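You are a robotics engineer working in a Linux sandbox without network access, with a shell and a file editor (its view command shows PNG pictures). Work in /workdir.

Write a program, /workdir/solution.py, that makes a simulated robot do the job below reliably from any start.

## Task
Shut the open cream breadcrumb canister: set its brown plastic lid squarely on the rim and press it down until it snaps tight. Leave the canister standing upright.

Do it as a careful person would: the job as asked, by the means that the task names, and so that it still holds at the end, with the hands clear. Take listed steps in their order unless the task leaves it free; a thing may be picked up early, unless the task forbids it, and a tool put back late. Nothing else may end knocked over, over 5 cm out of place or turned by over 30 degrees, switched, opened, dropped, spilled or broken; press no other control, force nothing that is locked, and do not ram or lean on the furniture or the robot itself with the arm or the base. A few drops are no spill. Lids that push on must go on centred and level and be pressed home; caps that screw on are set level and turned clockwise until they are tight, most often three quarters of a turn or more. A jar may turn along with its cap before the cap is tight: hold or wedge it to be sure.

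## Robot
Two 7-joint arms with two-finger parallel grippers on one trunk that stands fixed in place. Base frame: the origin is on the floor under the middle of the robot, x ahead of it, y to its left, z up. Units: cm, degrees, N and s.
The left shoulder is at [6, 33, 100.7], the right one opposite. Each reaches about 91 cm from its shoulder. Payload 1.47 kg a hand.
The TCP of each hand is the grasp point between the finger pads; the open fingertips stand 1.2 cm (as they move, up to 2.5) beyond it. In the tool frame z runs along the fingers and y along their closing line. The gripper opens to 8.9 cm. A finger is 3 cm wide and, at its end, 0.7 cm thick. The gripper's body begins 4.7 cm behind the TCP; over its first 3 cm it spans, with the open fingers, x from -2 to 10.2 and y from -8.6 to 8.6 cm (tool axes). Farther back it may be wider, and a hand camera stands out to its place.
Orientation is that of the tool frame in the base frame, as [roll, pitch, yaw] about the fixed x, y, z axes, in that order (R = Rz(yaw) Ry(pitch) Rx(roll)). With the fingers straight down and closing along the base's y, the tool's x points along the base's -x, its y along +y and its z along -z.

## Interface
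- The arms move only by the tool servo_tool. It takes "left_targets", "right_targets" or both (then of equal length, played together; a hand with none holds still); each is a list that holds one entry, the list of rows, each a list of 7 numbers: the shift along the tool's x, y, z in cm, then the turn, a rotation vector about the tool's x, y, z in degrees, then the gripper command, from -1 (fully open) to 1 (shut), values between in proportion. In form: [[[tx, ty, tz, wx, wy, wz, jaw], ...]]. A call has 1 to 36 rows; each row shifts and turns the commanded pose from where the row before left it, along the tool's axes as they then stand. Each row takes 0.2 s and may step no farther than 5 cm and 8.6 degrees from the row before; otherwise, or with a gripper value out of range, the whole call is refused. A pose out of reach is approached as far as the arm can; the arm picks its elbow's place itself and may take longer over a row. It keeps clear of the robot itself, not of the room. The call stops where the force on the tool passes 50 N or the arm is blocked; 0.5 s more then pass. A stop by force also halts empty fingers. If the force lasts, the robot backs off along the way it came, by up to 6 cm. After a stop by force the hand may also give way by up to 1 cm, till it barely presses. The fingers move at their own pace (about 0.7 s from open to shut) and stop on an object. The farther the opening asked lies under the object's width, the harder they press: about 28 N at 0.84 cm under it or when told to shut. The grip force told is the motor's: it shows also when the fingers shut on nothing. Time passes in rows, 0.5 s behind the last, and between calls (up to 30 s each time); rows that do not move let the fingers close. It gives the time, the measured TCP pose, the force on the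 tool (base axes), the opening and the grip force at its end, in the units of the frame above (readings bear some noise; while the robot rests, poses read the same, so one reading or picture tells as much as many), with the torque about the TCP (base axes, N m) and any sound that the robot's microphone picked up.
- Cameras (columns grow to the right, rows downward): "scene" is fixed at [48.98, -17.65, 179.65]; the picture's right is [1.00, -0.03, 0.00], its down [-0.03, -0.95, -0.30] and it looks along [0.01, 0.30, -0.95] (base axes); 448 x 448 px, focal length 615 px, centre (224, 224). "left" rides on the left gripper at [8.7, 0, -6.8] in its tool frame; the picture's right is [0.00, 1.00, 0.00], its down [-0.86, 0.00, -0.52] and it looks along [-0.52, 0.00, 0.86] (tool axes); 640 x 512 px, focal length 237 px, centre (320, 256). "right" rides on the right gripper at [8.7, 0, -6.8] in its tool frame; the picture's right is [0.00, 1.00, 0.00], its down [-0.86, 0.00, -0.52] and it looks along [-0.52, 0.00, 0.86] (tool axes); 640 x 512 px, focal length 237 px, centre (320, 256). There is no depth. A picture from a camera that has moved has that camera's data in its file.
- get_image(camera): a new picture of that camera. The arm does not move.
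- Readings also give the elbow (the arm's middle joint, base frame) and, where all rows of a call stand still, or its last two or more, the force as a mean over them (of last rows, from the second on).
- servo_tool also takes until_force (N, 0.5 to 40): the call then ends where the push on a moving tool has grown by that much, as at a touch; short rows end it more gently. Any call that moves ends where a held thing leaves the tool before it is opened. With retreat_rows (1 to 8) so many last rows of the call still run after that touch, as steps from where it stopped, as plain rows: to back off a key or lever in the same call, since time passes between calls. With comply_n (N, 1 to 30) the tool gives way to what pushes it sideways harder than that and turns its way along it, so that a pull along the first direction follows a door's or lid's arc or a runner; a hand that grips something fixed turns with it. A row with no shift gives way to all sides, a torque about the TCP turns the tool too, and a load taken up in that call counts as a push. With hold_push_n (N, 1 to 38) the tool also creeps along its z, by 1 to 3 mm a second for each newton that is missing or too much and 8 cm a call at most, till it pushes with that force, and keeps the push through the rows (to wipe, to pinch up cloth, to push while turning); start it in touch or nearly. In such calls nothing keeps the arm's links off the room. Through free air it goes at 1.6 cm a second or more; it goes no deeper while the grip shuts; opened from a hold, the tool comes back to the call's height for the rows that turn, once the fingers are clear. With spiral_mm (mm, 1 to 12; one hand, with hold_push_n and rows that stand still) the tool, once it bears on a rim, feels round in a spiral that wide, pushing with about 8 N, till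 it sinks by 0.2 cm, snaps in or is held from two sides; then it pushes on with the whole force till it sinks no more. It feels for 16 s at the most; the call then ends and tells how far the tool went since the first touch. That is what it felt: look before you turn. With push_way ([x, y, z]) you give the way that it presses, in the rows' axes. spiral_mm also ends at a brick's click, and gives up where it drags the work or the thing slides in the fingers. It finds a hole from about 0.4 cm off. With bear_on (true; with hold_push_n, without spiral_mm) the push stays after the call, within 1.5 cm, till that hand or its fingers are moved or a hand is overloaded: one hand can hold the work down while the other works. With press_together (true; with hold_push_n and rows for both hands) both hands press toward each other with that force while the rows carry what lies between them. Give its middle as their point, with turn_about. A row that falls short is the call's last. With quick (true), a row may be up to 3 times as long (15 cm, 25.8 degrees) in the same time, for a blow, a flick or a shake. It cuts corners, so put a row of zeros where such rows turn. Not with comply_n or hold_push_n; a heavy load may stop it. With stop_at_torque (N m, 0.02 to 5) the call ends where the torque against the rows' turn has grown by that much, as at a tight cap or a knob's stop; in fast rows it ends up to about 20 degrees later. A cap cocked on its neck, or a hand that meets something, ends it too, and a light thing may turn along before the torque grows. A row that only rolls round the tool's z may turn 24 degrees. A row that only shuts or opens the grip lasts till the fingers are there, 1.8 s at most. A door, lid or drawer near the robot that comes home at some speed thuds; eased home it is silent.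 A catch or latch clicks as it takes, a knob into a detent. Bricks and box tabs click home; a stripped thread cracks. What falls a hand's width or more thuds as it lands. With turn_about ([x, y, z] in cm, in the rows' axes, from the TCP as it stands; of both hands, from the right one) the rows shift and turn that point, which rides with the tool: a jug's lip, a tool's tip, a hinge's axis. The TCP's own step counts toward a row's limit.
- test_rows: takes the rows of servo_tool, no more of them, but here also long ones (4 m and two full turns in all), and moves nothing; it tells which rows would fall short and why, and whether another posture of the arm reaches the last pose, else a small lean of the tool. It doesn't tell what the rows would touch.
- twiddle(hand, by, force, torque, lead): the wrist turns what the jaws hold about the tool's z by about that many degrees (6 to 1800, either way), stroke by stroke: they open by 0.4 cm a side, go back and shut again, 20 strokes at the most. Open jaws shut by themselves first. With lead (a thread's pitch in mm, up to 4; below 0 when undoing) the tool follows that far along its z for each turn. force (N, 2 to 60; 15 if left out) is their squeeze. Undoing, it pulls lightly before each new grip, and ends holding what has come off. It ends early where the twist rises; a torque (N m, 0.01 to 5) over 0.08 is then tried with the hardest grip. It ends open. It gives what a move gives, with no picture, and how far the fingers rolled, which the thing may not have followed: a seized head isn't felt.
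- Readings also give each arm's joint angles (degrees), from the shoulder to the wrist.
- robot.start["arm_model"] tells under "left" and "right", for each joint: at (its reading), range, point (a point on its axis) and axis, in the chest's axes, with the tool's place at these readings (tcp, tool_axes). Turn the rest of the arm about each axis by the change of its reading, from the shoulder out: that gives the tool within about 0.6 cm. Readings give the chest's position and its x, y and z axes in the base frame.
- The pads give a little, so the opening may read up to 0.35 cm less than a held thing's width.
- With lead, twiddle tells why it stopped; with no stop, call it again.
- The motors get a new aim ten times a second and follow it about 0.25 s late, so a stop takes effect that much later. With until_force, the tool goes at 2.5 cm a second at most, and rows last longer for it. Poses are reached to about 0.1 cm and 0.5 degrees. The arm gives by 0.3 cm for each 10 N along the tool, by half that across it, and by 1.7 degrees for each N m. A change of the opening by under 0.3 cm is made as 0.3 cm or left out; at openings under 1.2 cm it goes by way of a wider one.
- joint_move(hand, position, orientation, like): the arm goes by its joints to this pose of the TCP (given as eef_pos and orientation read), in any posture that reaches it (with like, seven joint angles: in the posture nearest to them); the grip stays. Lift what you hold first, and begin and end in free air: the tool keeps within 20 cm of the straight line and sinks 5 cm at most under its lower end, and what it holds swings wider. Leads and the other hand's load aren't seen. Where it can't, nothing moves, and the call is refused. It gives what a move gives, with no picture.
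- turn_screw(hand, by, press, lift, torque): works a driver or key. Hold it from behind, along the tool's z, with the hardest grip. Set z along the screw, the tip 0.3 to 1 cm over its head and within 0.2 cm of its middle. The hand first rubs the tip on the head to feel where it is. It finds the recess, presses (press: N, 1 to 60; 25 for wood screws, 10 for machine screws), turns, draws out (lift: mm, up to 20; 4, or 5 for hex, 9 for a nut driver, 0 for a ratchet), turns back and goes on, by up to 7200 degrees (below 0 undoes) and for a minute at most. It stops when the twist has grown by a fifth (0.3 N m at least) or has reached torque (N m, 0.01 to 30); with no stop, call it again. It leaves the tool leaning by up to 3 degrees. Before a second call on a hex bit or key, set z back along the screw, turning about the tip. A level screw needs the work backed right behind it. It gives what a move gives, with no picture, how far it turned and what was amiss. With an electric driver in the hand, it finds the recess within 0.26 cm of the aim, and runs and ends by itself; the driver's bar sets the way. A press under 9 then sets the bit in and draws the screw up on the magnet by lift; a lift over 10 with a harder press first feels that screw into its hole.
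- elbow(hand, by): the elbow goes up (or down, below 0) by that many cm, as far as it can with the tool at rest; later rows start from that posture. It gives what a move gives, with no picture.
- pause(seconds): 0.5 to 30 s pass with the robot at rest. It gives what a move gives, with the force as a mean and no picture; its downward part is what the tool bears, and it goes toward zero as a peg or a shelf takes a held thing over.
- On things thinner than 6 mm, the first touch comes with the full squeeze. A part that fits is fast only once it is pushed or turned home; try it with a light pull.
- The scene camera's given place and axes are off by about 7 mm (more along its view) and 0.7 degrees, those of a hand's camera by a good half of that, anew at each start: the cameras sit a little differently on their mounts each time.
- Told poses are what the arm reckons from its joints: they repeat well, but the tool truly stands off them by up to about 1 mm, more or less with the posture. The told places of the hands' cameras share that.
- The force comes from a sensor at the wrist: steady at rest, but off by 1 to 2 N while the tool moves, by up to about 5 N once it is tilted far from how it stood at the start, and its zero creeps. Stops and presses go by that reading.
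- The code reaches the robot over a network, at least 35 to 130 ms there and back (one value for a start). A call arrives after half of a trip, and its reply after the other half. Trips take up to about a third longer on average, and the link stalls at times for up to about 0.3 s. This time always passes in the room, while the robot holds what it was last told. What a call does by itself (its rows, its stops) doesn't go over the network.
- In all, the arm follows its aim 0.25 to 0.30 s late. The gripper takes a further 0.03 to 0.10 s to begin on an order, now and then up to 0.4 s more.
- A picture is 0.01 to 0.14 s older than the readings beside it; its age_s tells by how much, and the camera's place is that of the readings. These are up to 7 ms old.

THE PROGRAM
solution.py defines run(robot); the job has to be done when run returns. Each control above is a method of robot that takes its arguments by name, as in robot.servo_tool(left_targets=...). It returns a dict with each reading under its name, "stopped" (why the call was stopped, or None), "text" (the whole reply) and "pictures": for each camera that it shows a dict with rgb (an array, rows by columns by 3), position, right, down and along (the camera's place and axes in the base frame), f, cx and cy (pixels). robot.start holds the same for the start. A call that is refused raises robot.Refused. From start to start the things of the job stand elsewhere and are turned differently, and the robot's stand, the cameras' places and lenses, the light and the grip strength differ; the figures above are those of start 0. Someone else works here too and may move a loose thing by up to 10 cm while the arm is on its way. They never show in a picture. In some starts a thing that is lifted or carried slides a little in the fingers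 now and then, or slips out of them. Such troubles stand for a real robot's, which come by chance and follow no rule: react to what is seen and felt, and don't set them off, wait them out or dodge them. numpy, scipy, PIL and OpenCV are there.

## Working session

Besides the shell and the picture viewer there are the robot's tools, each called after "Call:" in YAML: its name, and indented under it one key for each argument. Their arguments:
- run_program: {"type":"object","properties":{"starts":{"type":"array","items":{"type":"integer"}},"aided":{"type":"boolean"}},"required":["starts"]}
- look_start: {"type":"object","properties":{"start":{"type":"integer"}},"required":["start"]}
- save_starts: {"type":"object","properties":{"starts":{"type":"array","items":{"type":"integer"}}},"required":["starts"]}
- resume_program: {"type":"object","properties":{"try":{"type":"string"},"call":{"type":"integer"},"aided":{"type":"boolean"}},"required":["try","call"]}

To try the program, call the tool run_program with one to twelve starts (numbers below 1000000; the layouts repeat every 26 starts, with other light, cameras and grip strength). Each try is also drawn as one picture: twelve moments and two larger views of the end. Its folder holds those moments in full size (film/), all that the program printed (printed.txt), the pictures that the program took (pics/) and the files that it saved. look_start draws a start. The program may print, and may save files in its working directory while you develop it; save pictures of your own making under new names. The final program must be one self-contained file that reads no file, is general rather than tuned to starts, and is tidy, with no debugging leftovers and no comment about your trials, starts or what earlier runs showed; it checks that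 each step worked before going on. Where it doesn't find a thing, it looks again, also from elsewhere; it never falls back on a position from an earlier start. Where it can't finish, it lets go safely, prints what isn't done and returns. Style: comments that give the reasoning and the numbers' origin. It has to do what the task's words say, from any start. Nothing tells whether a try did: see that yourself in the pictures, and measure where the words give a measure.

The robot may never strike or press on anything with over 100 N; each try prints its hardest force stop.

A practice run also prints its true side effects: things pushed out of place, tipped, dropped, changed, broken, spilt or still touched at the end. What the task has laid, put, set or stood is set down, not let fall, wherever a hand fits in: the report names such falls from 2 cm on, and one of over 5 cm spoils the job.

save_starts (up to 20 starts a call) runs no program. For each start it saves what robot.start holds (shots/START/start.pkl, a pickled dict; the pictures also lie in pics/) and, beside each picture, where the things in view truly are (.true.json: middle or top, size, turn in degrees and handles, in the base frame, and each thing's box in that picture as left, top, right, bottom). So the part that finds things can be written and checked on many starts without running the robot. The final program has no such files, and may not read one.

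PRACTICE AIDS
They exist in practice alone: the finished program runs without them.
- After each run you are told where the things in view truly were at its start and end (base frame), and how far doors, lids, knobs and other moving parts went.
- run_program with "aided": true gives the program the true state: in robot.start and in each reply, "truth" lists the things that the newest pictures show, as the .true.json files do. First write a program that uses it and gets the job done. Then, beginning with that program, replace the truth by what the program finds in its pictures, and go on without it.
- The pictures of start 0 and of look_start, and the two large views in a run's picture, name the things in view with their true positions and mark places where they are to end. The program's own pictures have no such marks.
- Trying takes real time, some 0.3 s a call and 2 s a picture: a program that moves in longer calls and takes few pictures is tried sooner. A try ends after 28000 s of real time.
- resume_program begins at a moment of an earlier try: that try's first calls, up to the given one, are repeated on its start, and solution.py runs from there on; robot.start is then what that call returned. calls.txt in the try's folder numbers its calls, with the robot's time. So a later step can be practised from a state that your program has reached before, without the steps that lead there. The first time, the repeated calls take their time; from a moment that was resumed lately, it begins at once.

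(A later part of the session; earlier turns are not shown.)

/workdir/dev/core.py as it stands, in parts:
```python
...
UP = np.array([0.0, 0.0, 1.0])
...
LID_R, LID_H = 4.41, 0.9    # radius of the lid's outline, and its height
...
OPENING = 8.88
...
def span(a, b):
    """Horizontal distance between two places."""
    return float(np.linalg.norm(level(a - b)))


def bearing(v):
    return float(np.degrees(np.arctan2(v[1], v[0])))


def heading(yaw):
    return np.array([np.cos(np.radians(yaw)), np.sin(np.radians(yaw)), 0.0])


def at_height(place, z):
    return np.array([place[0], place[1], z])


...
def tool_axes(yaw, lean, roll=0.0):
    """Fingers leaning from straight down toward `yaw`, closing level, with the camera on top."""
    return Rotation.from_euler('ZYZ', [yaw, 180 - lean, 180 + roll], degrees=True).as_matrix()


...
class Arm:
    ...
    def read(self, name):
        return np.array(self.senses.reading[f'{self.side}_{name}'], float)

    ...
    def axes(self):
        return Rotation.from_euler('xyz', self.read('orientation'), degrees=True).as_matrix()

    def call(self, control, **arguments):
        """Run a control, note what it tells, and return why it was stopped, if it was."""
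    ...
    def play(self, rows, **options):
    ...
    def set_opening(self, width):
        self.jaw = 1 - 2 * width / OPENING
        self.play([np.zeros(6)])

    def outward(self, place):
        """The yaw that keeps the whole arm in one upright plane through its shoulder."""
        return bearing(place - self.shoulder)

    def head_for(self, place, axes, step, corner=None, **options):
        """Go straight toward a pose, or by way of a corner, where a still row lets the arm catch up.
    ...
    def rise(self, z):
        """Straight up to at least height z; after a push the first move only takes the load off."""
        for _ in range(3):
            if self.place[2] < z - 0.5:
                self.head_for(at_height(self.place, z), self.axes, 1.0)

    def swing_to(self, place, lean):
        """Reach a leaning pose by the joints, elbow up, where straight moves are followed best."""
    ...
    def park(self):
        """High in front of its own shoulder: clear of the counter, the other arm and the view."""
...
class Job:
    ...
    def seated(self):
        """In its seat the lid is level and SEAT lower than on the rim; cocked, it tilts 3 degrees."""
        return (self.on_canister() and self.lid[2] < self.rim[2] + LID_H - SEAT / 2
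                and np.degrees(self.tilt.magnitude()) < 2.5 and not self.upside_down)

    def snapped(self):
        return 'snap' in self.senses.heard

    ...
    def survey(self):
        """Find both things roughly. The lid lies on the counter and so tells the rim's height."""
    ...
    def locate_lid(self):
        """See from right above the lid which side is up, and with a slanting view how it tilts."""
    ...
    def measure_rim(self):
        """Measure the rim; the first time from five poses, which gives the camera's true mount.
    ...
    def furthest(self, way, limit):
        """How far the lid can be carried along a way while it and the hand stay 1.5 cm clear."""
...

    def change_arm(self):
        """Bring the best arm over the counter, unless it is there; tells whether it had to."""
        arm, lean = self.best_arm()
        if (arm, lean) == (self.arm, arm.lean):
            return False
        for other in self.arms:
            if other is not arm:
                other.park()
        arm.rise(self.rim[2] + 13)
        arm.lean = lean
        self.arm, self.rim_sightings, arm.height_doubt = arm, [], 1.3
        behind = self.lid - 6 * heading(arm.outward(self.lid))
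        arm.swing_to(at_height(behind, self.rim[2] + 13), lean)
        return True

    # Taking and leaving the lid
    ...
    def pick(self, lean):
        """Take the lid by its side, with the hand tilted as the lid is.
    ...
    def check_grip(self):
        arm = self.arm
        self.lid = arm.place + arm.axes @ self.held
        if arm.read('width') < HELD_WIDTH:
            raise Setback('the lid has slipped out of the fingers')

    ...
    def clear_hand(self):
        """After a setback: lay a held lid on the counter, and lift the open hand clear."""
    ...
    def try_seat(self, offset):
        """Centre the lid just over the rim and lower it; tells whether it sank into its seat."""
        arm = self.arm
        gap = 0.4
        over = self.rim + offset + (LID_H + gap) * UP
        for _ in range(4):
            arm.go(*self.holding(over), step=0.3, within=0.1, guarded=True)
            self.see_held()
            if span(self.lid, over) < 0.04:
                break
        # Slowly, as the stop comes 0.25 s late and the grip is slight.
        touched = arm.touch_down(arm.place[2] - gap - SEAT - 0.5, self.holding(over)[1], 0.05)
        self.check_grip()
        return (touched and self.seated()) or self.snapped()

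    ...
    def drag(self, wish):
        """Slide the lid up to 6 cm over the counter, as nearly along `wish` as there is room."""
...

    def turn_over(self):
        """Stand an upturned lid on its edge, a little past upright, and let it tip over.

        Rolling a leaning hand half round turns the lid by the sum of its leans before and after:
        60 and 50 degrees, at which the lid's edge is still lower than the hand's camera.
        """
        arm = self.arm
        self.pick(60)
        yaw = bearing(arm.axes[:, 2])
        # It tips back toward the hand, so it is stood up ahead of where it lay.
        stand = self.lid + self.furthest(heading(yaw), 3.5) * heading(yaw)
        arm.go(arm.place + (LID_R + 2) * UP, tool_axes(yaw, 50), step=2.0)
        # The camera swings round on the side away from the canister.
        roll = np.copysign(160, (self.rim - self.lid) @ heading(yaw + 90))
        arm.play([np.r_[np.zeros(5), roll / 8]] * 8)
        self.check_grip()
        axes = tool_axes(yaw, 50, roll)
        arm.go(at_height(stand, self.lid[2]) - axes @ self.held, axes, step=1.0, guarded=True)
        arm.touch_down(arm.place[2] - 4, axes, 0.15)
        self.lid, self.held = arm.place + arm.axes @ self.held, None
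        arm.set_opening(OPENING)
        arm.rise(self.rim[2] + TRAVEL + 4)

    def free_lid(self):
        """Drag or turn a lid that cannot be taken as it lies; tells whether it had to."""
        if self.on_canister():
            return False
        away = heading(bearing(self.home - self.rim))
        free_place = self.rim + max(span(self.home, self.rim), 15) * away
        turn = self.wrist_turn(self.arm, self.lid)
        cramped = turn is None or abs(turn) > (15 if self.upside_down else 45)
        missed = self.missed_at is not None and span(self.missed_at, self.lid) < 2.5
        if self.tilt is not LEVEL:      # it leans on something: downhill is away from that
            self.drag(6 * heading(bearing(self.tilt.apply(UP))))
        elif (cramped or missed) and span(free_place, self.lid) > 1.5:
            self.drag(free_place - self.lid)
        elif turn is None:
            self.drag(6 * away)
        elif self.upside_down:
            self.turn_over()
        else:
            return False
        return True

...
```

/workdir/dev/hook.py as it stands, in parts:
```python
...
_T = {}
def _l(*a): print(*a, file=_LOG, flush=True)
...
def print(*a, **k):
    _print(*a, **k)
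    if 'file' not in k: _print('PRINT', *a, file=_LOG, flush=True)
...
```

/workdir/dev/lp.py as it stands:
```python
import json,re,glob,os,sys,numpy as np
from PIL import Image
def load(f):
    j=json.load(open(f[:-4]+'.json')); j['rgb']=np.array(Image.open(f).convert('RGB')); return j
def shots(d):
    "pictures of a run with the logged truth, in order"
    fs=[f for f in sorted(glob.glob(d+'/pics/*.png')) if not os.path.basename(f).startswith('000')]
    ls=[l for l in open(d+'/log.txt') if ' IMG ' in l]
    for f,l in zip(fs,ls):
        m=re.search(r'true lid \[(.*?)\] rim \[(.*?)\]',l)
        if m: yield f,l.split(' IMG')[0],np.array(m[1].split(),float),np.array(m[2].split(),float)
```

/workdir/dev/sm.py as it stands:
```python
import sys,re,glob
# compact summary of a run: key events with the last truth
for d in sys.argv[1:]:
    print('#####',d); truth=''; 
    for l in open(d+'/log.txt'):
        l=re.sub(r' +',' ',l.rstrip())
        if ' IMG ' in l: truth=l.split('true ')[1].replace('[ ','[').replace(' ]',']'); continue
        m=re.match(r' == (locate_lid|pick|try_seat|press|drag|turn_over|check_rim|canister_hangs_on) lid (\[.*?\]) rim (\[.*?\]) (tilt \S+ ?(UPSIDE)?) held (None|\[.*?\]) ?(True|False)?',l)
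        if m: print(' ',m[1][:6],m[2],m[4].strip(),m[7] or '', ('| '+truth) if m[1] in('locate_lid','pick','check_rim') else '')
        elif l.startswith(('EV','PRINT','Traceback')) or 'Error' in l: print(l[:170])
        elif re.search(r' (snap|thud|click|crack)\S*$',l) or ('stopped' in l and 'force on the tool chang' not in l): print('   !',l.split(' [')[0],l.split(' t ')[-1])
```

```bash
cd /workdir && python dev/sm.py runs/023_start* | grep -v -E "^  (try_se|press|pick)" | cut -c1-190
```

```text
##### runs/023_start10
  locate [52.21 -0.26 91.15] tilt 0.0  | lid [52.3 0. 90.9 0.] rim [72.7 21.1 102. 0.]
  turn_o [55.13 -2.22 94.19] tilt 0.0  
EV turned
  locate [51.19 -1.37 91.11] tilt 0.0 UPSIDE  | lid [51.3 -1.3 90.9 180.] rim [72.7 21.1 102. 0.]
  turn_o [54.3 -3.74 94.17] tilt 0.0 UPSIDE  
  locate [50.91 -2.38 90.69] tilt 0.0  | lid [50.9 -2.2 90.9 0.] rim [72.7 21.1 102. 0.]
EV tilt (0, 4, 0) True z 0.52 seen 0.53 [ 72.8 21.1 102.7 4. ] [-0.3 -0.2 0.1] | again 0.52 seen 0.52 [ 72.8 21.1 102.7 4. ] [-0.2 -0.3 0.3] w 8.67
  locate [ 72.79 20.94 102.53] tilt 3.3  | lid [72.8 21.1 102.7 4.] rim [72.7 21.1 102. 0.]
EV tilt (0, -4, 0) False z 0.69 seen 0.69 [ 72.4 21.1 102.9 6. ] [-0.1 -0.2 0.2] | again 0.68 seen 0.68 [ 72.4 21.1 102.9 6. ] [ 0.1 -0.2 0.5] w 8.67
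  locate [ 72.32 21.01 102.61] tilt 4.7  | lid [72.4 21.1 102.8 5.] rim [72.7 21.1 102. 0.]
EV tilt (4, 0, 0) True z 0.50 seen 0.50 [ 72.6 21. 102.7 4. ] [ 0.7 -0.1 0.6] | again 0.48 seen 0.47 [ 72.6 21. 102.7 4. ] [0.1 0.1 0.3] w 8.63
  locate [ 72.57 20.94 102.33] tilt 0.2  | lid [72.6 21.1 102.5 0.] rim [72.6 21.1 102. 0.]
   ! 215 press servo l n6 {'hold_pu': 25} 344.5 snap
  locate [ 72.6 20.97 102.19] tilt 0.2  | lid [72.7 21.1 102.4 0.] rim [72.7 21.1 102. 0.]
EV done {'rim': array([ 72.7, 21.1, 102. , 0. ]), 'lid': array([ 72.7, 21.1, 102.4, 0. ])}
##### runs/023_start4
  locate [52.17 -6.57 90.44] tilt 0.0  | lid [52.3 -7.1 90.9 0.] rim [73.2 24.1 102. 0.]
  turn_o [54.98 -9.29 94.22] tilt 0.0  
EV turned
   ! 50 locate_lid/search pause l 94.0 thud
  locate [54.27 -8.6 90.88] tilt 0.0  | lid [54.3 -8.7 90.9 0.] rim [73.2 24.1 102. 0.]
EV tilt (0, 4, 0) True z 0.45 seen 0.57 [ 73.3 24. 102.7 2. ] [-0.9 0.1 0.5] | again 0.37 seen 0.37 [ 73.4 24. 102.5 1. ] [-1. 0.3 1. ] w 8.67
  locate [ 73.11 24.08 102.34] tilt 1.3  | lid [73.2 24.1 102.5 0.] rim [73.2 24.1 102. 0.]
EV tilt (0, -4, 0) True z 0.56 seen 0.53 [ 73. 24.1 102.7 4. ] [-0.5 0.4 0.9] | again 0.52 seen 0.53 [ 73. 24.1 102.7 4. ] [-0.3 0.2 1. ] w 8.72
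  locate [ 73.08 24.11 102.35] tilt 0.8  | lid [73.1 24.1 102.5 0.] rim [73.1 24.1 102. 0.]
EV tilt (4, 0, 0) True z 0.51 seen 0.52 [ 73.2 24.1 102.7 3. ] [-0.2 -0.1 1. ] | again 0.52 seen 0.52 [ 73.1 24.1 102.7 3. ] [-0.5 -0.1 1.2] w 8.72
  locate [ 73.1 24.07 102.36] tilt 0.7  | lid [73.1 24.1 102.5 0.] rim [73.2 24.1 102. 0.]
   ! 181 press servo l n6 {'hold_pu': 25} 268.9 snap
  locate [ 73.15 24.07 102.24] tilt 0.9  | lid [73.2 24.1 102.4 0.] rim [73.2 24.1 102. 0.]
EV done {'rim': array([ 73.2, 24.1, 102. , 0. ]), 'lid': array([ 73.2, 24.1, 102.4, 0. ])}
##### runs/023_start8
  locate [ 52.35 -14.32 90.65] tilt 0.0  | lid [52.3 -14.1 90.9 0.] rim [63.8 6.7 102. 0.]
  turn_o [ 54.82 -16.65 94.23] tilt 0.0  
EV turned
   ! 60 locate_lid/search servo l n7 115.2 thud
  locate [ 41.18 -23.01 90.78] tilt 0.0  | lid [41.1 -23.1 90.9 0.] rim [63.8 6.7 102. 0.]
EV tilt (0, 4, 0) True z 0.57 seen 0.55 [ 64. 6.6 102.8 4. ] [-1.1 0.2 0.1] | again 0.53 seen 0.54 [ 64. 6.6 102.7 4. ] [-1.4 0.4 0.6] w 8.68
  locate [ 63.97 6.63 102.58] tilt 3.3  | lid [64. 6.6 102.7 4.] rim [63.8 6.7 102. 0.]
EV tilt (0, -4, 0) True z 0.49 seen 0.50 [ 63.7 6.6 102.7 3. ] [-1.2 0.7 0.2] | again 0.49 seen 0.49 [ 63.7 6.6 102.7 3. ] [-1.1 0.5 0.8] w 8.71
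  locate [ 63.72 6.62 102.32] tilt 0.1  | lid [63.8 6.6 102.5 0.] rim [63.8 6.6 102. 0.]
EV tilt (4, 0, 0) True z 0.54 seen 0.54 [ 63.7 6.6 102.7 4. ] [-1.3 0.3 0.8] | again 0.53 seen 0.54 [ 63.7 6.6 102.7 4. ] [-1.4 0.3 0.9] w 8.68
  locate [ 63.76 6.68 102.32] tilt 0.5  | lid [63.8 6.6 102.5 0.] rim [63.8 6.6 102. 0.]
   ! 194 press servo l n6 {'hold_pu': 25} 299.6 snap
  locate [ 63.75 6.63 102.2 ] tilt 0.7  | lid [63.8 6.6 102.4 0.] rim [63.8 6.6 102. 0.]
EV done {'rim': array([ 63.8, 6.6, 102. , 0. ]), 'lid': array([ 63.8, 6.6, 102.4, 0. ])}
##### runs/023_start9
  locate [48.8 -3.75 91.01] tilt 0.0  | lid [48.8 -3.5 90.9 0.] rim [71.5 26.4 102. 0.]
  turn_o [51.3 -5.85 94.29] tilt 0.0  
EV turned
  locate [48.9 -5.53 91.18] tilt 0.0 UPSIDE  | lid [48.9 -5.6 90.9 180.] rim [71.5 26.4 102. 0.]
  turn_o [51.44 -7.95 93.86] tilt 0.0 UPSIDE  
  locate [48.32 -7.12 90.81] tilt 0.0  | lid [48.3 -7.1 90.9 0.] rim [71.5 26.4 102. 0.]
EV tilt (0, 4, 0) True z 0.60 seen 0.61 [ 71.6 26.4 102.8 4. ] [-0.2 0.1 0.3] | again 0.60 seen 0.61 [ 71.6 26.4 102.8 4. ] [0.1 0.4 0.5] w 8.67
  locate [ 71.38 26.46 102.31] tilt 0.5  | lid [71.4 26.4 102.5 0.] rim [71.5 26.4 102. 0.]
EV tilt (0, -4, 0) False z 0.68 seen 0.68 [ 71.3 26.5 102.8 5. ] [-0.1 0.7 0.2] | again 0.68 seen 0.67 [ 71.3 26.5 102.8 5. ] [-0.4 0.9 0.3] w 8.67
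  locate [ 71.16 26.44 102.58] tilt 4.5  | lid [71.3 26.4 102.8 4.] rim [71.5 26.4 102. 0.]
EV tilt (4, 0, 0) True z 0.41 seen 0.47 [ 71.5 26.4 102.6 3. ] [-0.7 0.4 -0.1] | again 0.46 seen 0.46 [ 71.5 26.4 102.6 3. ] [-0.1 0. 0.5] w 8.57
  locate [ 71.42 26.41 102.31] tilt 0.2  | lid [71.5 26.4 102.5 0.] rim [71.5 26.4 102. 0.]
   ! 206 press servo l n6 {'hold_pu': 25} 336.4 snap
  locate [ 71.41 26.42 102.19] tilt 0.5  | lid [71.5 26.4 102.4 0.] rim [71.5 26.4 102. 0.]
EV done {'rim': array([ 71.5, 26.4, 102. , 0. ]), 'lid': array([ 71.5, 26.4, 102.4, 0. ])}
```

```bash
cd /workdir && for s in 4 8 9; do echo "## $s"; awk '/turn_over\/pick servo.*n1 /{f=1} f{print} /EV turned/{c=1} c&&/IMG/{n++} n>=4{exit}' runs/023_start$s/log.txt | grep -v "turn_over/pick" | cut -c1-200; done
```

```text
## 4
  == see_held lid [52.35 -7.08 90.84] rim [ 73.11  24.11 102.03] tilt 0.0  held [-0.39 -0.01  1.72]  
  == pick lid [52.35 -7.08 90.84] rim [ 73.11  24.11 102.03] tilt 0.0  held [-0.39 -0.01  1.72] None [ 0.29 -0.24 -0.37  0.43  0.   -0.06]
40 turn_over servo l n4  [51.31 -6.25 98.48] [179.5 -50.1 -40. ] F [-0.5  0.1  0.1] w 8.72 q [45, 5, -4, 134, 1, -9, 0] t 68.4  
41 turn_over servo l n8  [51.38 -6.22 98.56] [-157.3   46.2  169.7] F [-0.7 -0.2  0.8] w 8.72 q [32, 7, 0, 126, -65, -8, -100] t 70.6  
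42 turn_over servo l n4 {'until_f': 8.0} [53.72 -8.45 98.48] [-157.5   46.1  169. ] F [-0.8  0.   0.2] w 8.72 q [23, 12, 10, 121, -56, -5, -110] t 72.6  
43 turn_over servo l n27 {'until_f': 2} [53.7  -8.38 95.04] [-158.5   46.3  168.7] F [-0.5  0.1  0.5] w 8.72 q [60, 18, -31, 119, -66, -14, -94] t 78.2 stopped in row 25 (left hand): the force on the 
44 turn_over servo l n1  [53.7  -8.38 95.03] [-158.5   46.3  168.7] F [-0.6  0.2  0. ] w 8.88 q [60, 18, -30, 119, -66, -14, -94] t 79.0  
45 turn_over servo l n17  [ 53.81  -8.36 111.97] [-158.1   45.8  168.9] F [-0.8  0.6 -0.1] w 8.88 q [-10, 0, 50, 116, -2, 15, -158] t 83.1  
  == turn_over lid [54.98 -9.29 94.22] rim [ 73.11  24.11 102.03] tilt 0.0  held None None 
EV turned
46 locate_lid/search servo l n27  [ 53.48  -7.99 110.01] [-179.6  -45.1  -41.2] F [-0.5  0.5  0.1] w 8.88 q [-6, 1, 46, 115, -2, 19, 2] t 89.1  
48 locate_lid/search IMG left true lid [ 54.5   -8.9  109.71  35.  ] rim [ 73.2  24.1 102.    0. ]
49 locate_lid/search servo l n2  [ 53.5   -7.88 116.04] [-179.9  -44.8  -40.6] F [-0.4  0.4 -0.4] w 8.88 q [-5, -1, 46, 107, 1, 30, 0] t 92.9  
50 locate_lid/search pause l   [ 53.5   -8.   116.02] [-179.9  -44.8  -40.6] F [-0.3  0.6  0. ] w 8.88 q [-5, -1, 46, 106, 1, 30, 0] t 94.0  thud
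51 locate_lid/search IMG left true lid [54.3 -8.7 90.9  0. ] rim [ 73.2  24.1 102.    0. ]
52 locate_lid servo l n8  [ 33.37  -3.17 108.07] [-179.8  -45.2  -53.2] F [-0.3  0.   0.1] w 8.88 q [21, -38, 31, 146, 43, 26, -32] t 96.5  
54 locate_lid IMG left true lid [54.3 -8.7 90.9  0. ] rim [ 73.2  24.1 102.    0. ]
  == locate_lid lid [54.27 -8.6  90.88] rim [ 73.11  24.11 102.03] tilt 0.0  held None None 
55 measure_rim/search_rim/search servo l n16  [ 70.97  24.38 110.03] [-179.9  -44.8   -7.5] F [-0.8  0.2  0.1] w 8.88 q [-18, 7, 27, 108, -8, 21, 6] t 102.5  
57 measure_rim/search_rim/search IMG left true lid [54.3 -8.7 90.9  0. ] rim [ 73.2  24.1 102.    0. ]
## 8
  == see_held lid [ 52.34 -14.15  90.83] rim [ 63.71   6.66 102.06] tilt 0.0  held [-0.46  0.03  1.65]  
  == pick lid [ 52.34 -14.15  90.83] rim [ 63.71   6.66 102.06] tilt 0.0  held [-0.46  0.03  1.65] None [-0.11  0.36 -0.23  0.4  -0.12 -0.01]
39 turn_over servo l n4  [ 51.51 -13.26  98.38] [-179.8  -50.   -45.7] F [-0.9  0.8 -0.4] w 8.71 q [48, 14, -1, 123, 8, -6, -7] t 70.3  
40 turn_over servo l n8  [ 51.52 -13.26  98.4 ] [-157.8   45.8  164.1] F [-0.9  0.7 -0.5] w 8.71 q [20, 16, 19, 117, -58, -2, -110] t 73.4  
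41 turn_over servo l n4 {'until_f': 8.0} [ 53.54 -15.69  98.5 ] [-158.2   46.3  163.7] F [-1.2  0.7 -0.2] w 8.71 q [22, 21, 20, 110, -58, 1, -111] t 75.3  
42 turn_over servo l n27 {'until_f': 2} [ 53.61 -15.68  94.97] [-157.7   46.1  164.1] F [-0.9  0.9  0.2] w 8.71 q [33, 24, 6, 108, -70, -5, -97] t 81.0 stopped in row 25 (left hand): the force on the 
43 turn_over servo l n1  [ 53.61 -15.67  94.95] [-157.7   46.1  164.1] F [-0.8  0.8 -0.3] w 8.93 q [33, 24, 6, 108, -70, -5, -97] t 81.8  
44 turn_over servo l n18  [ 53.59 -15.69 112.06] [-157.7   46.   164.1] F [-0.8  0.9 -0.1] w 8.89 q [-2, 14, 51, 103, -28, 19, -140] t 86.1  
  == turn_over lid [ 54.82 -16.65  94.23] rim [ 63.71   6.66 102.06] tilt 0.0  held None None 
EV turned
45 locate_lid/search servo l n27  [ 53.45 -15.3  110.01] [179.9 -45.1 -45.4] F [-1.   1.1  0.1] w 8.89 q [23, 11, 24, 103, -10, 22, 7] t 92.4  
47 locate_lid/search IMG left true lid [ 54.1  -16.1  109.54  28.  ] rim [ 63.8   6.7 102.    0. ]
48 locate_lid/search servo l n3  [ 53.42 -15.24 116.08] [180.  -44.8 -45.5] F [-0.9  0.3 -0.1] w 8.89 q [22, 10, 25, 95, -8, 32, 5] t 96.8  
50 locate_lid/search IMG left true lid [ 54.1  -16.   115.64  29.  ] rim [ 63.8   6.7 102.    0. ]
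51 locate_lid/search servo l n5  [ 67.73 -14.32 115.98] [179.8 -44.7 -37.3] F [-0.9  0.6  0.1] w 8.89 q [26, 34, 19, 60, -15, 43, 7] t 100.8  
53 locate_lid/search IMG left true lid [ 68.5  -15.   115.54  29.  ] rim [ 63.8   6.7 102.    0. ]
54 locate_lid/search servo l n6  [ 58.16  -0.33 116.06] [-179.7  -45.   -32.9] F [-1.   1.  -0.9] w 8.89 q [12, -3, 20, 108, 2, 29, -1] t 106.8  
56 locate_lid/search IMG left true lid [ 59.    -1.   115.64  29.  ] rim [ 63.8   6.7 102.    0. ]
## 9
  == see_held lid [48.73 -3.52 90.87] rim [ 71.37  26.4  102.06] tilt 0.0  held [-0.36  0.04  1.74]  
  == pick lid [48.73 -3.52 90.87] rim [ 71.37  26.4  102.06] tilt 0.0  held [-0.36  0.04  1.74] None [ 0.01  0.32  0.05  0.22 -0.23  0.17]
40 turn_over servo l n4  [47.66 -2.63 98.58] [179.6 -50.2 -39.7] F [-0.6  0.3  0. ] w 8.67 q [35, -4, 6, 144, 0, -11, 1] t 71.7  
41 turn_over servo l n8  [47.77 -2.65 98.45] [-157.4   45.9  169.6] F [-0.8  0.5  0. ] w 8.67 q [-4, -3, 35, 140, -48, -11, -117] t 74.1  
42 turn_over servo l n4 {'until_f': 8.0} [50.1  -4.91 98.52] [-158.    46.1  169.2] F [-0.1  0.3 -0.3] w 8.67 q [-40, 16, 75, 126, -91, 6, -84] t 77.1  
43 turn_over servo l n27 {'until_f': 2} [50.03 -4.97 95.16] [-157.9   46.1  168.8] F [-0.7  0.4  0.3] w 8.67 q [-34, 23, 71, 125, -108, 10, -72] t 82.5 stopped in row 24 (left hand): the force on the 
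44 turn_over servo l n1  [50.04 -4.97 95.17] [-157.9   46.1  168.8] F [-0.4  0.4 -0.3] w 8.88 q [-34, 23, 71, 125, -108, 10, -72] t 83.9  
45 turn_over servo l n17  [ 50.08  -4.95 112.14] [-157.9   46.1  168.8] F [ 0.   0.2 -0.1] w 8.88 q [-63, 29, 112, 121, -61, 29, -117] t 88.2  
  == turn_over lid [51.3  -5.85 94.29] rim [ 71.37  26.4  102.06] tilt 0.0  held None None 
EV turned
46 locate_lid/search servo l n27  [ 49.86  -4.6  110.02] [-179.9  -45.   -40.4] F [0.1 0.  0. ] w 8.88 q [-89, 13, 131, 124, -25, 21, 19] t 94.2  
48 locate_lid/search IMG left true lid [ 48.9  -5.6  90.9 180. ] rim [ 71.5  26.4 102.    0. ]
49 locate_lid servo l n7  [ 31.7   -0.53 108.04] [-179.6  -45.   -52.9] F [-1.  -0.5 -0.2] w 8.88 q [-99, 45, 153, 151, -42, 29, 30] t 98.0  
51 locate_lid IMG left true lid [ 48.9  -5.6  90.9 180. ] rim [ 71.5  26.4 102.    0. ]
  == locate_lid lid [48.9  -5.53 91.18] rim [ 71.37  26.4  102.06] tilt 0.0 UPSIDE held None None 
52 measure_rim/search_rim/search servo l n16  [ 69.26  26.7  109.89] [179.7 -44.9  -5.4] F [ 0.   0.3 -0.6] w 8.88 q [-68, 10, 76, 112, -24, 22, 17] t 104.2  
54 measure_rim/search_rim/search IMG left true lid [ 48.9  -5.6  90.9 180. ] rim [ 71.5  26.4 102.    0. ]
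     rim seen [ 71.34  26.36 102.03]
55 measure_rim servo l n2  [ 70.32  26.55 106.53] [179.7 -44.9  -5.3] F [ 0.4 -0.2  0.7] w 8.88 q [-56, 14, 64, 112, -33, 18, 24] t 107.3  
57 measure_rim IMG left true lid [ 48.9  -5.6  90.9 180. ] rim [ 71.5  26.4 102.    0. ]
```

```bash
cd /workdir && python - <<'EOF'
s=open('dev/core.py').read()
def rep(a,b):
    global s
    assert s.count(a)==1,(s.count(a),a)
    s=s.replace(a,b)
old=s[s.index("    def turn_over(self):"):s.index("    def free_lid(self):")]
new='''    def turn_over(self):
        """Bring an upturned lid on edge, a little past upright, and let it tip over.

        Rolling a leaning hand half round turns the lid by the sum of its leans before and after:
        60 and 50 degrees, at which the lid's edge is still lower than the hand's camera.
        """
        arm = self.arm
        self.pick(60)
        yaw = bearing(arm.axes[:, 2])
        # It tips back toward the hand, so it is let go ahead of where it lay; and with its edge
        # 1.5 cm up, to clear the fingertips, or it would tip into the open jaws and stick there.
        stand = self.lid + self.furthest(heading(yaw), 3.5) * heading(yaw) + (LID_R + 0.5) * UP
        # The camera swings round on the side away from the canister.
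        roll = np.copysign(160, (self.rim - self.lid) @ heading(yaw + 90))
        place = stand - tool_axes(yaw, 50, roll) @ self.held
        arm.head_for(place, tool_axes(yaw, 50), 2.0, corner=at_height(arm.place, place[2]))
        self.check_grip()
        arm.play([np.r_[np.zeros(5), roll / 8]] * 8)
        self.check_grip()
        self.held = None
        arm.set_opening(OPENING)
        arm.call(self.robot.pause, seconds=1.0)
        self.come_over_lid()

'''
s=s.replace(old,new)
rep('''        arm.rise(self.rim[2] + 13)
        arm.lean = lean
        self.arm, self.rim_sightings, arm.height_doubt = arm, [], 1.3
        behind = self.lid - 6 * heading(arm.outward(self.lid))
        arm.swing_to(at_height(behind, self.rim[2] + 13), lean)
        return True
''','''        arm.lean = lean
        self.arm, self.rim_sightings, arm.height_doubt = arm, [], 1.3
        self.come_over_lid()
        return True
''')
rep('''    def change_arm(self):''','''    def come_over_lid(self):
        """By the joints, high over both things, as such a move may sink by 5 cm."""
        arm, z = self.arm, self.rim[2] + 13
        arm.rise(z)
        arm.swing_to(at_height(self.lid - 6 * heading(arm.outward(self.lid)), z), arm.lean)

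    def change_arm(self):''')
rep("return (touched and self.seated()) or self.snapped()","""# On the rim it would rest LID_H high; a lid that has tilted in the grip sinks only partly.
        return self.snapped() or (touched and self.lid[2] < self.rim[2] + LID_H - 0.15)""")
open('dev/core.py','w').write(s)
EOF
cat > dev/x9.py <<'EOF'
# repeated flips
def _run(robot):
    J = Job(robot); J.survey()
    J.change_arm(); J.locate_lid(); J.measure_rim()
    for k in range(7):
        try:
            before = _T['lid'].copy(); J.turn_over(); J.locate_lid(); _l('EV flip', before, '->', _T['lid'], 'seen upside', J.upside_down, 'q', J.arm.read('joint angles').round(), J.senses.heard)
            J.senses.heard = ''
            if span(J.lid, J.home) > 5: J.drag(J.home - J.lid); J.locate_lid()
        except Setback as e:
            _l('EV turn failed', e); J.clear_hand(); J.locate_lid()
    J.arm.park(); _l('EV park', J.arm.read('joint angles').round())
EOF
cat dev/core.py dev/hook.py dev/x9.py > solution.py
```

```text
(no output)
```

Call:
run_program:
  starts: [4,8,9,10]
  aided: true

```text
start 4: the program ran to its end; ended at 423 s after 238 calls; force stops 0; side effects: none; picture: runs/024_start4/film.png
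truly, at the start (base frame, cm): breadcrumb canister middle [73.2, 24.1, 96.0], turned 24.0 degrees; breadcrumb canister lid middle [52.3, -7.1, 90.4], turned -135.0 degrees; top right drawer unit drawer middle [60.7, -11.2, 78.1], slid to 0.0 (shut 0.0, open 47.5)
truly, at the end (base frame, cm): breadcrumb canister middle [73.2, 24.1, 96.0], turned 24.0 degrees
truly, parts that move: top right drawer unit drawer slides from 0 (shut) to 475 (open) mm: 0 at the start, 0 to 0 on the way, 0 at the end; second right drawer unit drawer slides from 0 (shut) to 475 (open) mm: 0 at the start, 0 to 0 on the way, 0 at the end; third right drawer unit drawer slides from 0 (shut) to 475 (open) mm: 0 at the start, 0 to 0 on the way, 0 at the end

start 8: the program ran to its end; ended at 430 s after 239 calls; force stops 0; side effects: none; picture: runs/024_start8/film.png
truly, at the start (base frame, cm): breadcrumb canister middle [63.8, 6.7, 96.0], turned -6.0 degrees; breadcrumb canister lid middle [52.3, -14.1, 90.4], turned -135.0 degrees
truly, at the end (base frame, cm): 
truly, parts that move: top right drawer unit drawer slides from 0 (shut) to 475 (open) mm: 0 at the start, 0 to 0 on the way, 0 at the end; second right drawer unit drawer slides from 0 (shut) to 475 (open) mm: 0 at the start, 0 to 0 on the way, 0 at the end; third right drawer unit drawer slides from 0 (shut) to 475 (open) mm: 0 at the start, 0 to 0 on the way, 0 at the end

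start 9: the program ran to its end; ended at 503 s after 262 calls; force stops 0; side effects: none; picture: runs/024_start9/film.png
truly, at the start (base frame, cm): breadcrumb canister middle [71.5, 26.4, 96.0], turned -1.0 degrees; breadcrumb canister lid middle [48.8, -3.5, 90.4], turned -135.0 degrees
truly, at the end (base frame, cm): breadcrumb canister middle [71.5, 26.4, 96.0], turned -1.0 degrees
truly, parts that move: top right drawer unit drawer slides from 0 (shut) to 475 (open) mm: 0 at the start, 0 to 0 on the way, 0 at the end; second right drawer unit drawer slides from 0 (shut) to 475 (open) mm: 0 at the start, 0 to 0 on the way, 0 at the end; third right drawer unit drawer slides from 0 (shut) to 475 (open) mm: 0 at the start, 0 to 0 on the way, 0 at the end

start 10: the program ran to its end; ended at 451 s after 242 calls; force stops 0; side effects: none; picture: runs/024_start10/film.png
truly, at the start (base frame, cm): breadcrumb canister middle [72.7, 21.1, 96.0], turned -165.0 degrees; breadcrumb canister lid middle [52.3, 0.0, 90.4], turned -135.0 degrees
truly, at the end (base frame, cm): breadcrumb canister middle [72.7, 21.1, 96.0], turned -165.0 degrees
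truly, parts that move: top right drawer unit drawer slides from 0 (shut) to 475 (open) mm: 0 at the start, 0 to 0 on the way, 0 at the end; second right drawer unit drawer slides from 0 (shut) to 475 (open) mm: 0 at the start, 0 to 0 on the way, 0 at the end; third right drawer unit drawer slides from 0 (shut) to 475 (open) mm: 0 at the start, 0 to 0 on the way, 0 at the end
```

```bash
cd /workdir && for d in runs/024_start*; do echo $d; grep -E "^EV|PRINT|Error" $d/log.txt | sed -E 's/ +/ /g' | cut -c1-170; awk '/IMG/{ if (match($0,/true lid \[[^]]*\]/)) { s=substr($0,RSTART+10,RLENGTH-11); split(s,a," "); if (a[3]>92) print "   HIGH", $1, s } }' $d/log.txt; done
```

```text
runs/024_start10
EV flip [52.3 0. 90.9 0. ] -> [ 50.8 -1. 90.9 180. ] seen upside True q [ 44. -44. 4. 156. 6. 24. -4.] 
EV flip [ 50.8 -1. 90.9 180. ] -> [49.6 -1.9 90.9 0. ] seen upside False q [ 46. -45. 4. 156. 6. 24. -4.] 
EV flip [49.6 -1.9 90.9 0. ] -> [ 49.4 -1.3 90.9 180. ] seen upside True q [ 46. -46. 4. 157. 5. 24. -4.] 
EV flip [ 49.4 -1.3 90.9 180. ] -> [49.7 -2. 90.9 0. ] seen upside False q [ 46. -44. 4. 156. 6. 23. -5.] 
EV turn failed the lid has slipped out of the fingers
EV flip [ 52.2 -13.1 90.9 180. ] -> [ 51. -13.5 90.9 0. ] seen upside False q [ 58. -24. -3. 143. -4. 16. 3.] 
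EV flip [51.4 -8.9 90.9 0. ] -> [ 49.7 -10.8 90.9 180. ] seen upside True q [ 51. -31. 4. 148. 5. 18. -4.] 
EV park [-14. -38. 0. 109. 0. 94. -0.]
runs/024_start4
EV flip [52.3 -7.1 90.9 0. ] -> [ 50.7 -8.2 90.9 180. ] seen upside True q [ 49. -34. 4. 149. 6. 20. -4.] 
EV flip [ 50.7 -8.2 90.9 180. ] -> [50.1 -9.3 90.9 0. ] seen upside False q [ 50. -33. 4. 149. 6. 19. -4.] 
EV flip [50.1 -9.3 90.9 0. ] -> [ 48.8 -10.4 90.9 180. ] seen upside True q [ 51. -33. 4. 149. 6. 19. -4.] 
EV flip [ 53.1 -8.2 90.9 180. ] -> [53.8 -8.4 90.9 0. ] seen upside False q [ 42. -28. 9. 146. 12. 18. -9.] 
EV flip [53.8 -8.4 90.9 0. ] -> [ 52.4 -9.8 90.9 180. ] seen upside True q [ 48. -28. 4. 146. 4. 18. -2.] 
EV flip [ 52.4 -9.8 90.9 180. ] -> [ 51.8 -10.5 90.9 0. ] seen upside False q [ 48. -28. 5. 146. 6. 18. -4.] 
EV flip [ 51.8 -10.5 90.9 0. ] -> [ 50.4 -12.1 90.9 180. ] seen upside True q [ 50. -28. 6. 146. 7. 17. -5.] 
EV park [-14. -38. 0. 109. 0. 94. -0.]
runs/024_start8
EV flip [ 52.3 -14.1 90.9 0. ] -> [ 51.1 -16. 90.9 180. ] seen upside True q [ 39. -22. 17. 139. 18. 17. -14.] 
EV flip [ 51.1 -16. 90.9 180. ] -> [ 51.1 -16.8 90.9 0. ] seen upside False q [ 38. -21. 19. 138. 17. 17. -12.] 
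EV flip [ 51.1 -16.8 90.9 0. ] -> [ 50.3 -19.3 90.9 180. ] seen upside True q [ 53. -17. 6. 136. 6. 16. -4.] 
EV flip [ 50.3 -19.3 90.9 180. ] -> [ 50.1 -19.5 90.9 0. ] seen upside False q [ 53. -17. 6. 136. 6. 16. -4.] 
EV flip [ 52.1 -15.9 90.9 0. ] -> [ 50.7 -17. 90.9 180. ] seen upside True q [ 42. -21. 16. 139. 16. 17. -12.] 
EV flip [ 50.7 -17. 90.9 180. ] -> [ 49.2 -18.2 90.9 0. ] seen upside False q [ 53. -20. 6. 139. 7. 16. -5.] 
EV flip [ 49.2 -18.2 90.9 0. ] -> [ 47.2 -18.8 90.9 180. ] seen upside True q [ 47. -23. 13. 140. 14. 17. -11.] 
EV park [-14. -38. -0. 109. 0. 94. -0.]
runs/024_start9
EV flip [48.8 -3.5 90.9 0. ] -> [ 48.1 -5. 90.9 180. ] seen upside True q [ 50. -43. 3. 155. 6. 23. -4.] 
EV flip [ 48.1 -5. 90.9 180. ] -> [ 56.8 -9.3 91.89 168. ] seen upside True q [ 44. -20. 5. 140. 5. 16. -4.] 
EV flip [ 52.2 -6.8 93.84 133. ] -> [54.3 -7.3 90.9 0. ] seen upside False q [ 46. -28. 4. 146. 5. 18. -3.] 
EV flip [50.8 -5.4 90.9 0. ] -> [ 48.6 -10. 90.9 180. ] seen upside True q [ 51. -34. 4. 150. 6. 19. -4.] 
EV flip [ 49.8 -5.6 90.9 180. ] -> [48.9 -6.5 90.9 0. ] seen upside False q [ 49. -39. 4. 153. 7. 21. -5.] 
EV flip [48.9 -6.5 90.9 0. ] -> [ 47.3 -7.2 90.9 180. ] seen upside True q [ 52. -41. 3. 154. 5. 22. -4.] 
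EV flip [ 47.3 -7.2 90.9 180. ] -> [46.1 -8.6 90.9 0. ] seen upside False q [ 52. -40. 4. 153. 7. 22. -5.] 
EV park [-13. -38. -0. 109. 0. 94. 0.]
   HIGH 87  52.2   -6.8   93.84 133.  
   HIGH 90  52.2   -6.8   93.84 133.  
   HIGH 94  52.2   -6.8   93.84 133.  
```

```bash
cd /workdir && awk '$1>=62 && $1<=112 && $1 ~ /^[0-9]+$/' runs/024_start9/log.txt | sed -E 's/ +/ /g' | cut -c1-175; grep -n -B6 -A3 "EV turn failed" runs/024_start10/log.txt | sed -E 's/ +/ /g' | cut -c1-220; ls runs/024_start9/pics | sed -n 18,30p
```

```text
62 turn_over/pick/see_held/see_lid IMG left true lid [ 48.2 -4.9 90.9 180. ] rim [ 71.5 26.4 102. 0. ]
63 turn_over servo l n6 [49.58 -6.33 96.61] [-179.9 -50. -41.9] F [-0.7 -0.1 0.1] w 8.84 q [44, 6, -1, 137, 4, -13, -3] t 113.9 
64 turn_over servo l n8 [49.57 -6.3 96.52] [-157.9 46. 167.7] F [ 0. 0.2 -0.2] w 8.84 q [73, 8, -41, 133, -49, -14, -113] t 116.8 
65 turn_over servo l n1 [49.56 -6.3 96.51] [-157.9 46. 167.7] F [-0.4 0.2 -0.2] w 8.88 q [73, 8, -41, 133, -49, -14, -113] t 118.2 
67 turn_over/come_over_lid servo l n19 [ 49.58 -6.29 114.93] [-157.9 46. 167.7] F [-0.3 0. 0. ] w 8.88 q [22, -10, 20, 121, 8, 19, -166] t 124.3 
68 turn_over/come_over_lid joint l [ 46.48 -3.32 114.9 ] [-179.9 -45. -41.9] F [-0.1 0.1 -0.4] w 8.88 q [41, -17, 1, 125, 0, 27, 0] t 128.4 
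69 locate_lid/search servo l n3 [ 49.39 -6.04 109.95] [-179.9 -45. -42. ] F [-0.6 0.4 0.2] w 8.88 q [40, -7, 2, 124, 0, 18, 0] t 129.6 
71 locate_lid/search IMG left true lid [ 56.8 -9.3 91.89 168. ] rim [ 71.5 26.4 102. 0. ]
72 locate_lid/search servo l n3 [ 55.24 -8.12 109.96] [-179.9 -44.9 -40.1] F [-0.4 0.4 0.1] w 8.88 q [39, 4, 1, 112, 0, 20, 0] t 132.6 
74 locate_lid/search IMG left true lid [ 56.8 -9.3 91.89 168. ] rim [ 71.5 26.4 102. 0. ]
75 locate_lid servo l n6 [ 39.92 -5.21 107.83] [179.9 -45.3 -48.3] F [-0.4 0.3 -0.8] w 8.88 q [44, -21, 5, 140, 5, 15, -4] t 135.9 
77 locate_lid IMG left true lid [ 56.8 -9.3 91.89 168. ] rim [ 71.5 26.4 102. 0. ]
78 drag/fingertips_on_lid servo l n5 [ 54.31 -7.73 107.94] [179.8 -45. -40.1] F [-0.6 0.9 -1. ] w 8.88 q [37, 3, 3, 116, 0, 16, 0] t 139.4 
79 drag/fingertips_on_lid servo l n1 [ 54.33 -7.73 107.9 ] [179.8 -45. -40.1] F [-0.3 0.4 -0.2] w 0.0 q [37, 3, 3, 116, 0, 16, 0] t 140.9 
80 drag/fingertips_on_lid servo l n4 {'until_f': 8.0} [54.27 -7.72 96.03] [179.8 -45. -40.1] F [-0.1 0.2 -0.3] w 0.0 q [38, 12, 2, 125, -2, -3, 2] t 146.3 
81 drag/fingertips_on_lid servo l n33 {'until_f': 2} [54.3 -7.7 93.5] [-179.9 -45. -39.9] F [0. 0. 0.3] w 0.0 q [41, 16, -1, 126, -3, -6, 3] t 152.5 stopped in row 28 (left ha
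82 drag servo l n21 {'hold_pu': 4} [49.36 -4.62 93.12] [-179.9 -45.6 -39.9] F [ 1.6 -1. 5.2] w 0.0 q [51, 8, -10, 139, 0, -12, 2] t 157.3 
83 drag servo l n15 [ 49.34 -4.69 107.64] [-179.9 -45.1 -39.9] F [ 0.3 0.2 -0.5] w 0.0 q [78, -10, -37, 128, -20, 16, 16] t 161.0 
84 drag servo l n1 [ 49.34 -4.7 107.65] [-180. -45.1 -39.9] F [-0.2 -0.1 -0.5] w 8.88 q [78, -10, -37, 128, -20, 16, 16] t 162.6 
85 locate_lid/search servo l n1 [ 50.11 -4.84 109.87] [-179.9 -45. -40.4] F [-0.2 0.3 -0.2] w 8.88 q [79, -10, -38, 124, -16, 19, 12] t 163.7 
87 locate_lid/search IMG left true lid [ 52.2 -6.8 93.84 133. ] rim [ 71.5 26.4 102. 0. ]
88 locate_lid servo l n5 [ 36.12 -2.88 107.92] [-179.8 -44.9 -50.4] F [-0.2 0.1 0. ] w 8.88 q [74, -32, -24, 145, -32, 21, 23] t 166.8 
90 locate_lid IMG left true lid [ 52.2 -6.8 93.84 133. ] rim [ 71.5 26.4 102. 0. ]
91 turn_over/pick servo l n5 [ 50.09 -4.76 107.97] [-179.3 -60.1 -41.4] F [-0.3 0.5 -0.4] w 8.88 q [23, -6, 9, 134, -45, -11, 40] t 170.5 
92 turn_over/pick servo l n5 {'until_f': 8.0} [49.93 -4.78 94.57] [179.7 -60. -40.2] F [-0.3 0.3 -0.3] w 8.88 q [-1, 18, 49, 142, 20, -37, -25] t 176.5 
94 turn_over/pick/see_lid IMG left true lid [ 52.2 -6.8 93.84 133. ] rim [ 71.5 26.4 102. 0. ]
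95 turn_over/pick/feel_counter servo l n28 {'until_f': 2} [49.94 -4.77 91.93] [179.9 -60. -40.3] F [0. 0.5 0.1] w 8.88 q [2, 24, 47, 141, 19, -42, -27] t 183.8 stopped in row 
96 turn_over/pick servo l n2 [50.45 -5.08 92.04] [179.9 -60. -40.8] F [-0.3 0. -0.5] w 8.88 q [1, 24, 46, 140, 18, -41, -27] t 184.9 
97 turn_over/pick servo l n9 {'until_f': 8.0} [52.36 -6.67 92.01] [179.8 -60. -40.3] F [-0.4 0.7 -0.3] w 8.88 q [5, 27, 44, 135, 21, -40, -30] t 187.3 
99 turn_over/pick/see_lid IMG left true lid [ 53.3 -7.4 90.9 180. ] rim [ 71.5 26.4 102. 0. ]
100 turn_over/pick servo l n1 [52.36 -6.65 92.05] [179.8 -60.1 -40.2] F [-0.6 0.6 0.5] w 8.84 q [5, 27, 44, 135, 21, -40, -30] t 189.9 
102 turn_over/pick/see_held/see_lid IMG left true lid [ 53.3 -7.4 90.9 180. ] rim [ 71.5 26.4 102. 0. ]
103 turn_over servo l n6 [54.79 -8.87 96.6 ] [-179.9 -49.8 -40.5] F [-0.2 0.6 -0.4] w 8.84 q [46, 16, 2, 120, 51, -8, -46] t 193.5 
104 turn_over servo l n8 [54.89 -8.86 96.58] [-158.4 46.2 168.4] F [-0.1 0.3 0.1] w 8.84 q [41, 15, -6, 123, -31, -9, -132] t 195.8 
105 turn_over servo l n1 [54.75 -8.84 96.62] [-158.2 46.2 168.9] F [ 0. 0.1 -0.4] w 8.88 q [43, 15, -8, 123, -31, -9, -131] t 196.6 
107 turn_over/come_over_lid servo l n19 [ 54.84 -8.89 115.03] [-158.2 46.2 169. ] F [-0.1 0.2 -0.5] w 8.88 q [15, 1, 26, 110, -3, 19, -158] t 202.7 
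108 turn_over/come_over_lid joint l [ 51.62 -5.92 114.96] [179.7 -45.1 -40. ] F [-0.3 0.3 -0.4] w 8.88 q [38, -6, 3, 114, 1, 27, 0] t 206.7 
109 locate_lid/search servo l n3 [ 54.64 -8.54 109.92] [-179.5 -45. -41.1] F [-0.1 0.2 -0.3] w 8.88 q [37, 3, 3, 112, 0, 20, 0] t 208.1 
111 locate_lid/search IMG left true lid [54.3 -7.3 90.9 0. ] rim [ 71.5 26.4 102. 0. ]
112 locate_lid servo l n7 [ 36.87 -3.11 108.02] [179.8 -45.1 -49.1] F [-0.1 0.2 0. ] w 8.88 q [46, -28, 4, 146, 5, 18, -3] t 211.8 
136-143 turn_over/pick servo l n1 [48.66 -1.29 92.12] [-180. -60. -38.5] F [-0.3 -0.1 0.3] w 8.8 q [44, 13, -6, 149, -1, -42, 2] t 255.2 
137-145 turn_over/pick/see_held/see_lid IMG left true lid [49.8 -2.1 91. 0. ] rim [ 72.7 21.1 102. 0. ]
138- == see_held lid [49.65 -2.13 90.86] rim [ 72.56 20.97 102.06] tilt 0.0 held [-0.45 0.03 1.76] 
139- == pick lid [49.65 -2.13 90.86] rim [ 72.56 20.97 102.06] tilt 0.0 held [-0.45 0.03 1.76] None [ 0.04 0.26 0.27 0.1 -0.39 0.23]
140-146 turn_over servo l n6 [51. -3.42 96.54] [-179.8 -50. -38.8] F [ 0. 0. -0.4] w 8.8 q [46, 4, -6, 139, 2, -14, -1] t 258.6 
141-147 turn_over servo l n8 [51. -3.45 96.59] [-153.1 44.1 177.5] F [-0.3 -0.1 -0.2] w 7.6 q [76, 7, -46, 136, -40, -14, -118] t 261.0 stopped in row 8 (left hand): the held thing left the tool; 
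142:EV turn failed the lid has slipped out of the fingers
143-148 clear_hand/let_go servo l n1 [51. -3.43 96.59] [-153. 44.1 177.6] F [ 0. -0.2 -0.2] w 8.88 q [76, 7, -46, 136, -40, -14, -118] t 262.1 
144-149 clear_hand/let_go servo l n11 {'until_f': 8.0} [48.64 -1.46 96.89] [-153. 44.1 177.6] F [ 0.1 -0.2 -0.4] w 8.88 q [133, 4, -101, 143, -34, -15, -124] t 264.9 
145-150 clear_hand/let_go servo l n12 [ 48.65 -1.45 108.1 ] [-153. 44. 177.6] F [ 0. 0.1 -0.4] w 8.88 q [116, 27, -104, 110, -112, -41, -32] t 268.8 
025_left.png
029_left.json
029_left.png
032_left.json
032_left.png
038_left.json
038_left.png
044_left.json
044_left.png
048_left.json
048_left.png
060_left.json
060_left.png
```

```bash
cd /workdir && python - <<'EOF'
import sys; sys.path.insert(0,'dev')
from lp import *
T=[]
for f,who,l,r in shots('runs/024_start9'):
    n=int(who.split()[0])
    if n in (74,77,87,90,94,99): T.append(np.array(Image.open(f).convert('RGB'))[60:400,120:520]); print(f,who,l)
Image.fromarray(np.vstack([np.hstack(T[:3]),np.hstack(T[3:])])).save('dev/m.png')
EOF
grep "==" runs/024_start9/log.txt | sed -n 8,16p | cut -c1-150
```

```text
runs/024_start9/pics/094_left.png 74 locate_lid/search [ 56.8   -9.3   91.89 168.  ]
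runs/024_start9/pics/097_left.png 77 locate_lid [ 56.8   -9.3   91.89 168.  ]
runs/024_start9/pics/110_left.png 87 locate_lid/search [ 52.2   -6.8   93.84 133.  ]
runs/024_start9/pics/113_left.png 90 locate_lid [ 52.2   -6.8   93.84 133.  ]
runs/024_start9/pics/118_left.png 94 turn_over/pick/see_lid [ 52.2   -6.8   93.84 133.  ]
runs/024_start9/pics/124_left.png 99 turn_over/pick/see_lid [ 53.3  -7.4  90.9 180. ]
  == see_held lid [48.25 -5.02 90.85] rim [ 71.53  26.4  101.93] tilt 0.0 UPSIDE held [-0.47 -0.05  1.8 ]  
  == pick lid [48.25 -5.02 90.85] rim [ 71.53  26.4  101.93] tilt 0.0 UPSIDE held [-0.47 -0.05  1.8 ] None [-0.04  0.19  0.21  0.23 -0.15  0.14]
  == turn_over lid [50.9  -7.33 95.72] rim [ 71.53  26.4  101.93] tilt 0.0 UPSIDE held None None 
  == locate_lid lid [56.79 -9.36 91.93] rim [ 71.53  26.4  101.93] tilt 8.0 UPSIDE held None None 
  == drag lid [51.71 -6.16 91.93] rim [ 71.53  26.4  101.93] tilt 8.0 UPSIDE held None None 
  == locate_lid lid [53.27 -7.48 90.93] rim [ 71.53  26.4  101.93] tilt 0.0 UPSIDE held None None 
  == see_held lid [53.41 -7.49 90.82] rim [ 71.54  26.4  101.91] tilt 0.0 UPSIDE held [-0.4  -0.04  1.78]  
  == pick lid [53.41 -7.49 90.82] rim [ 71.54  26.4  101.91] tilt 0.0 UPSIDE held [-0.4  -0.04  1.78] None [-0.04  0.18  0.23  0.23 -0.14  0.13]
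  == turn_over lid [56.18 -9.83 95.74] rim [ 71.54  26.4  101.91] tilt 0.0 UPSIDE held None None 
```

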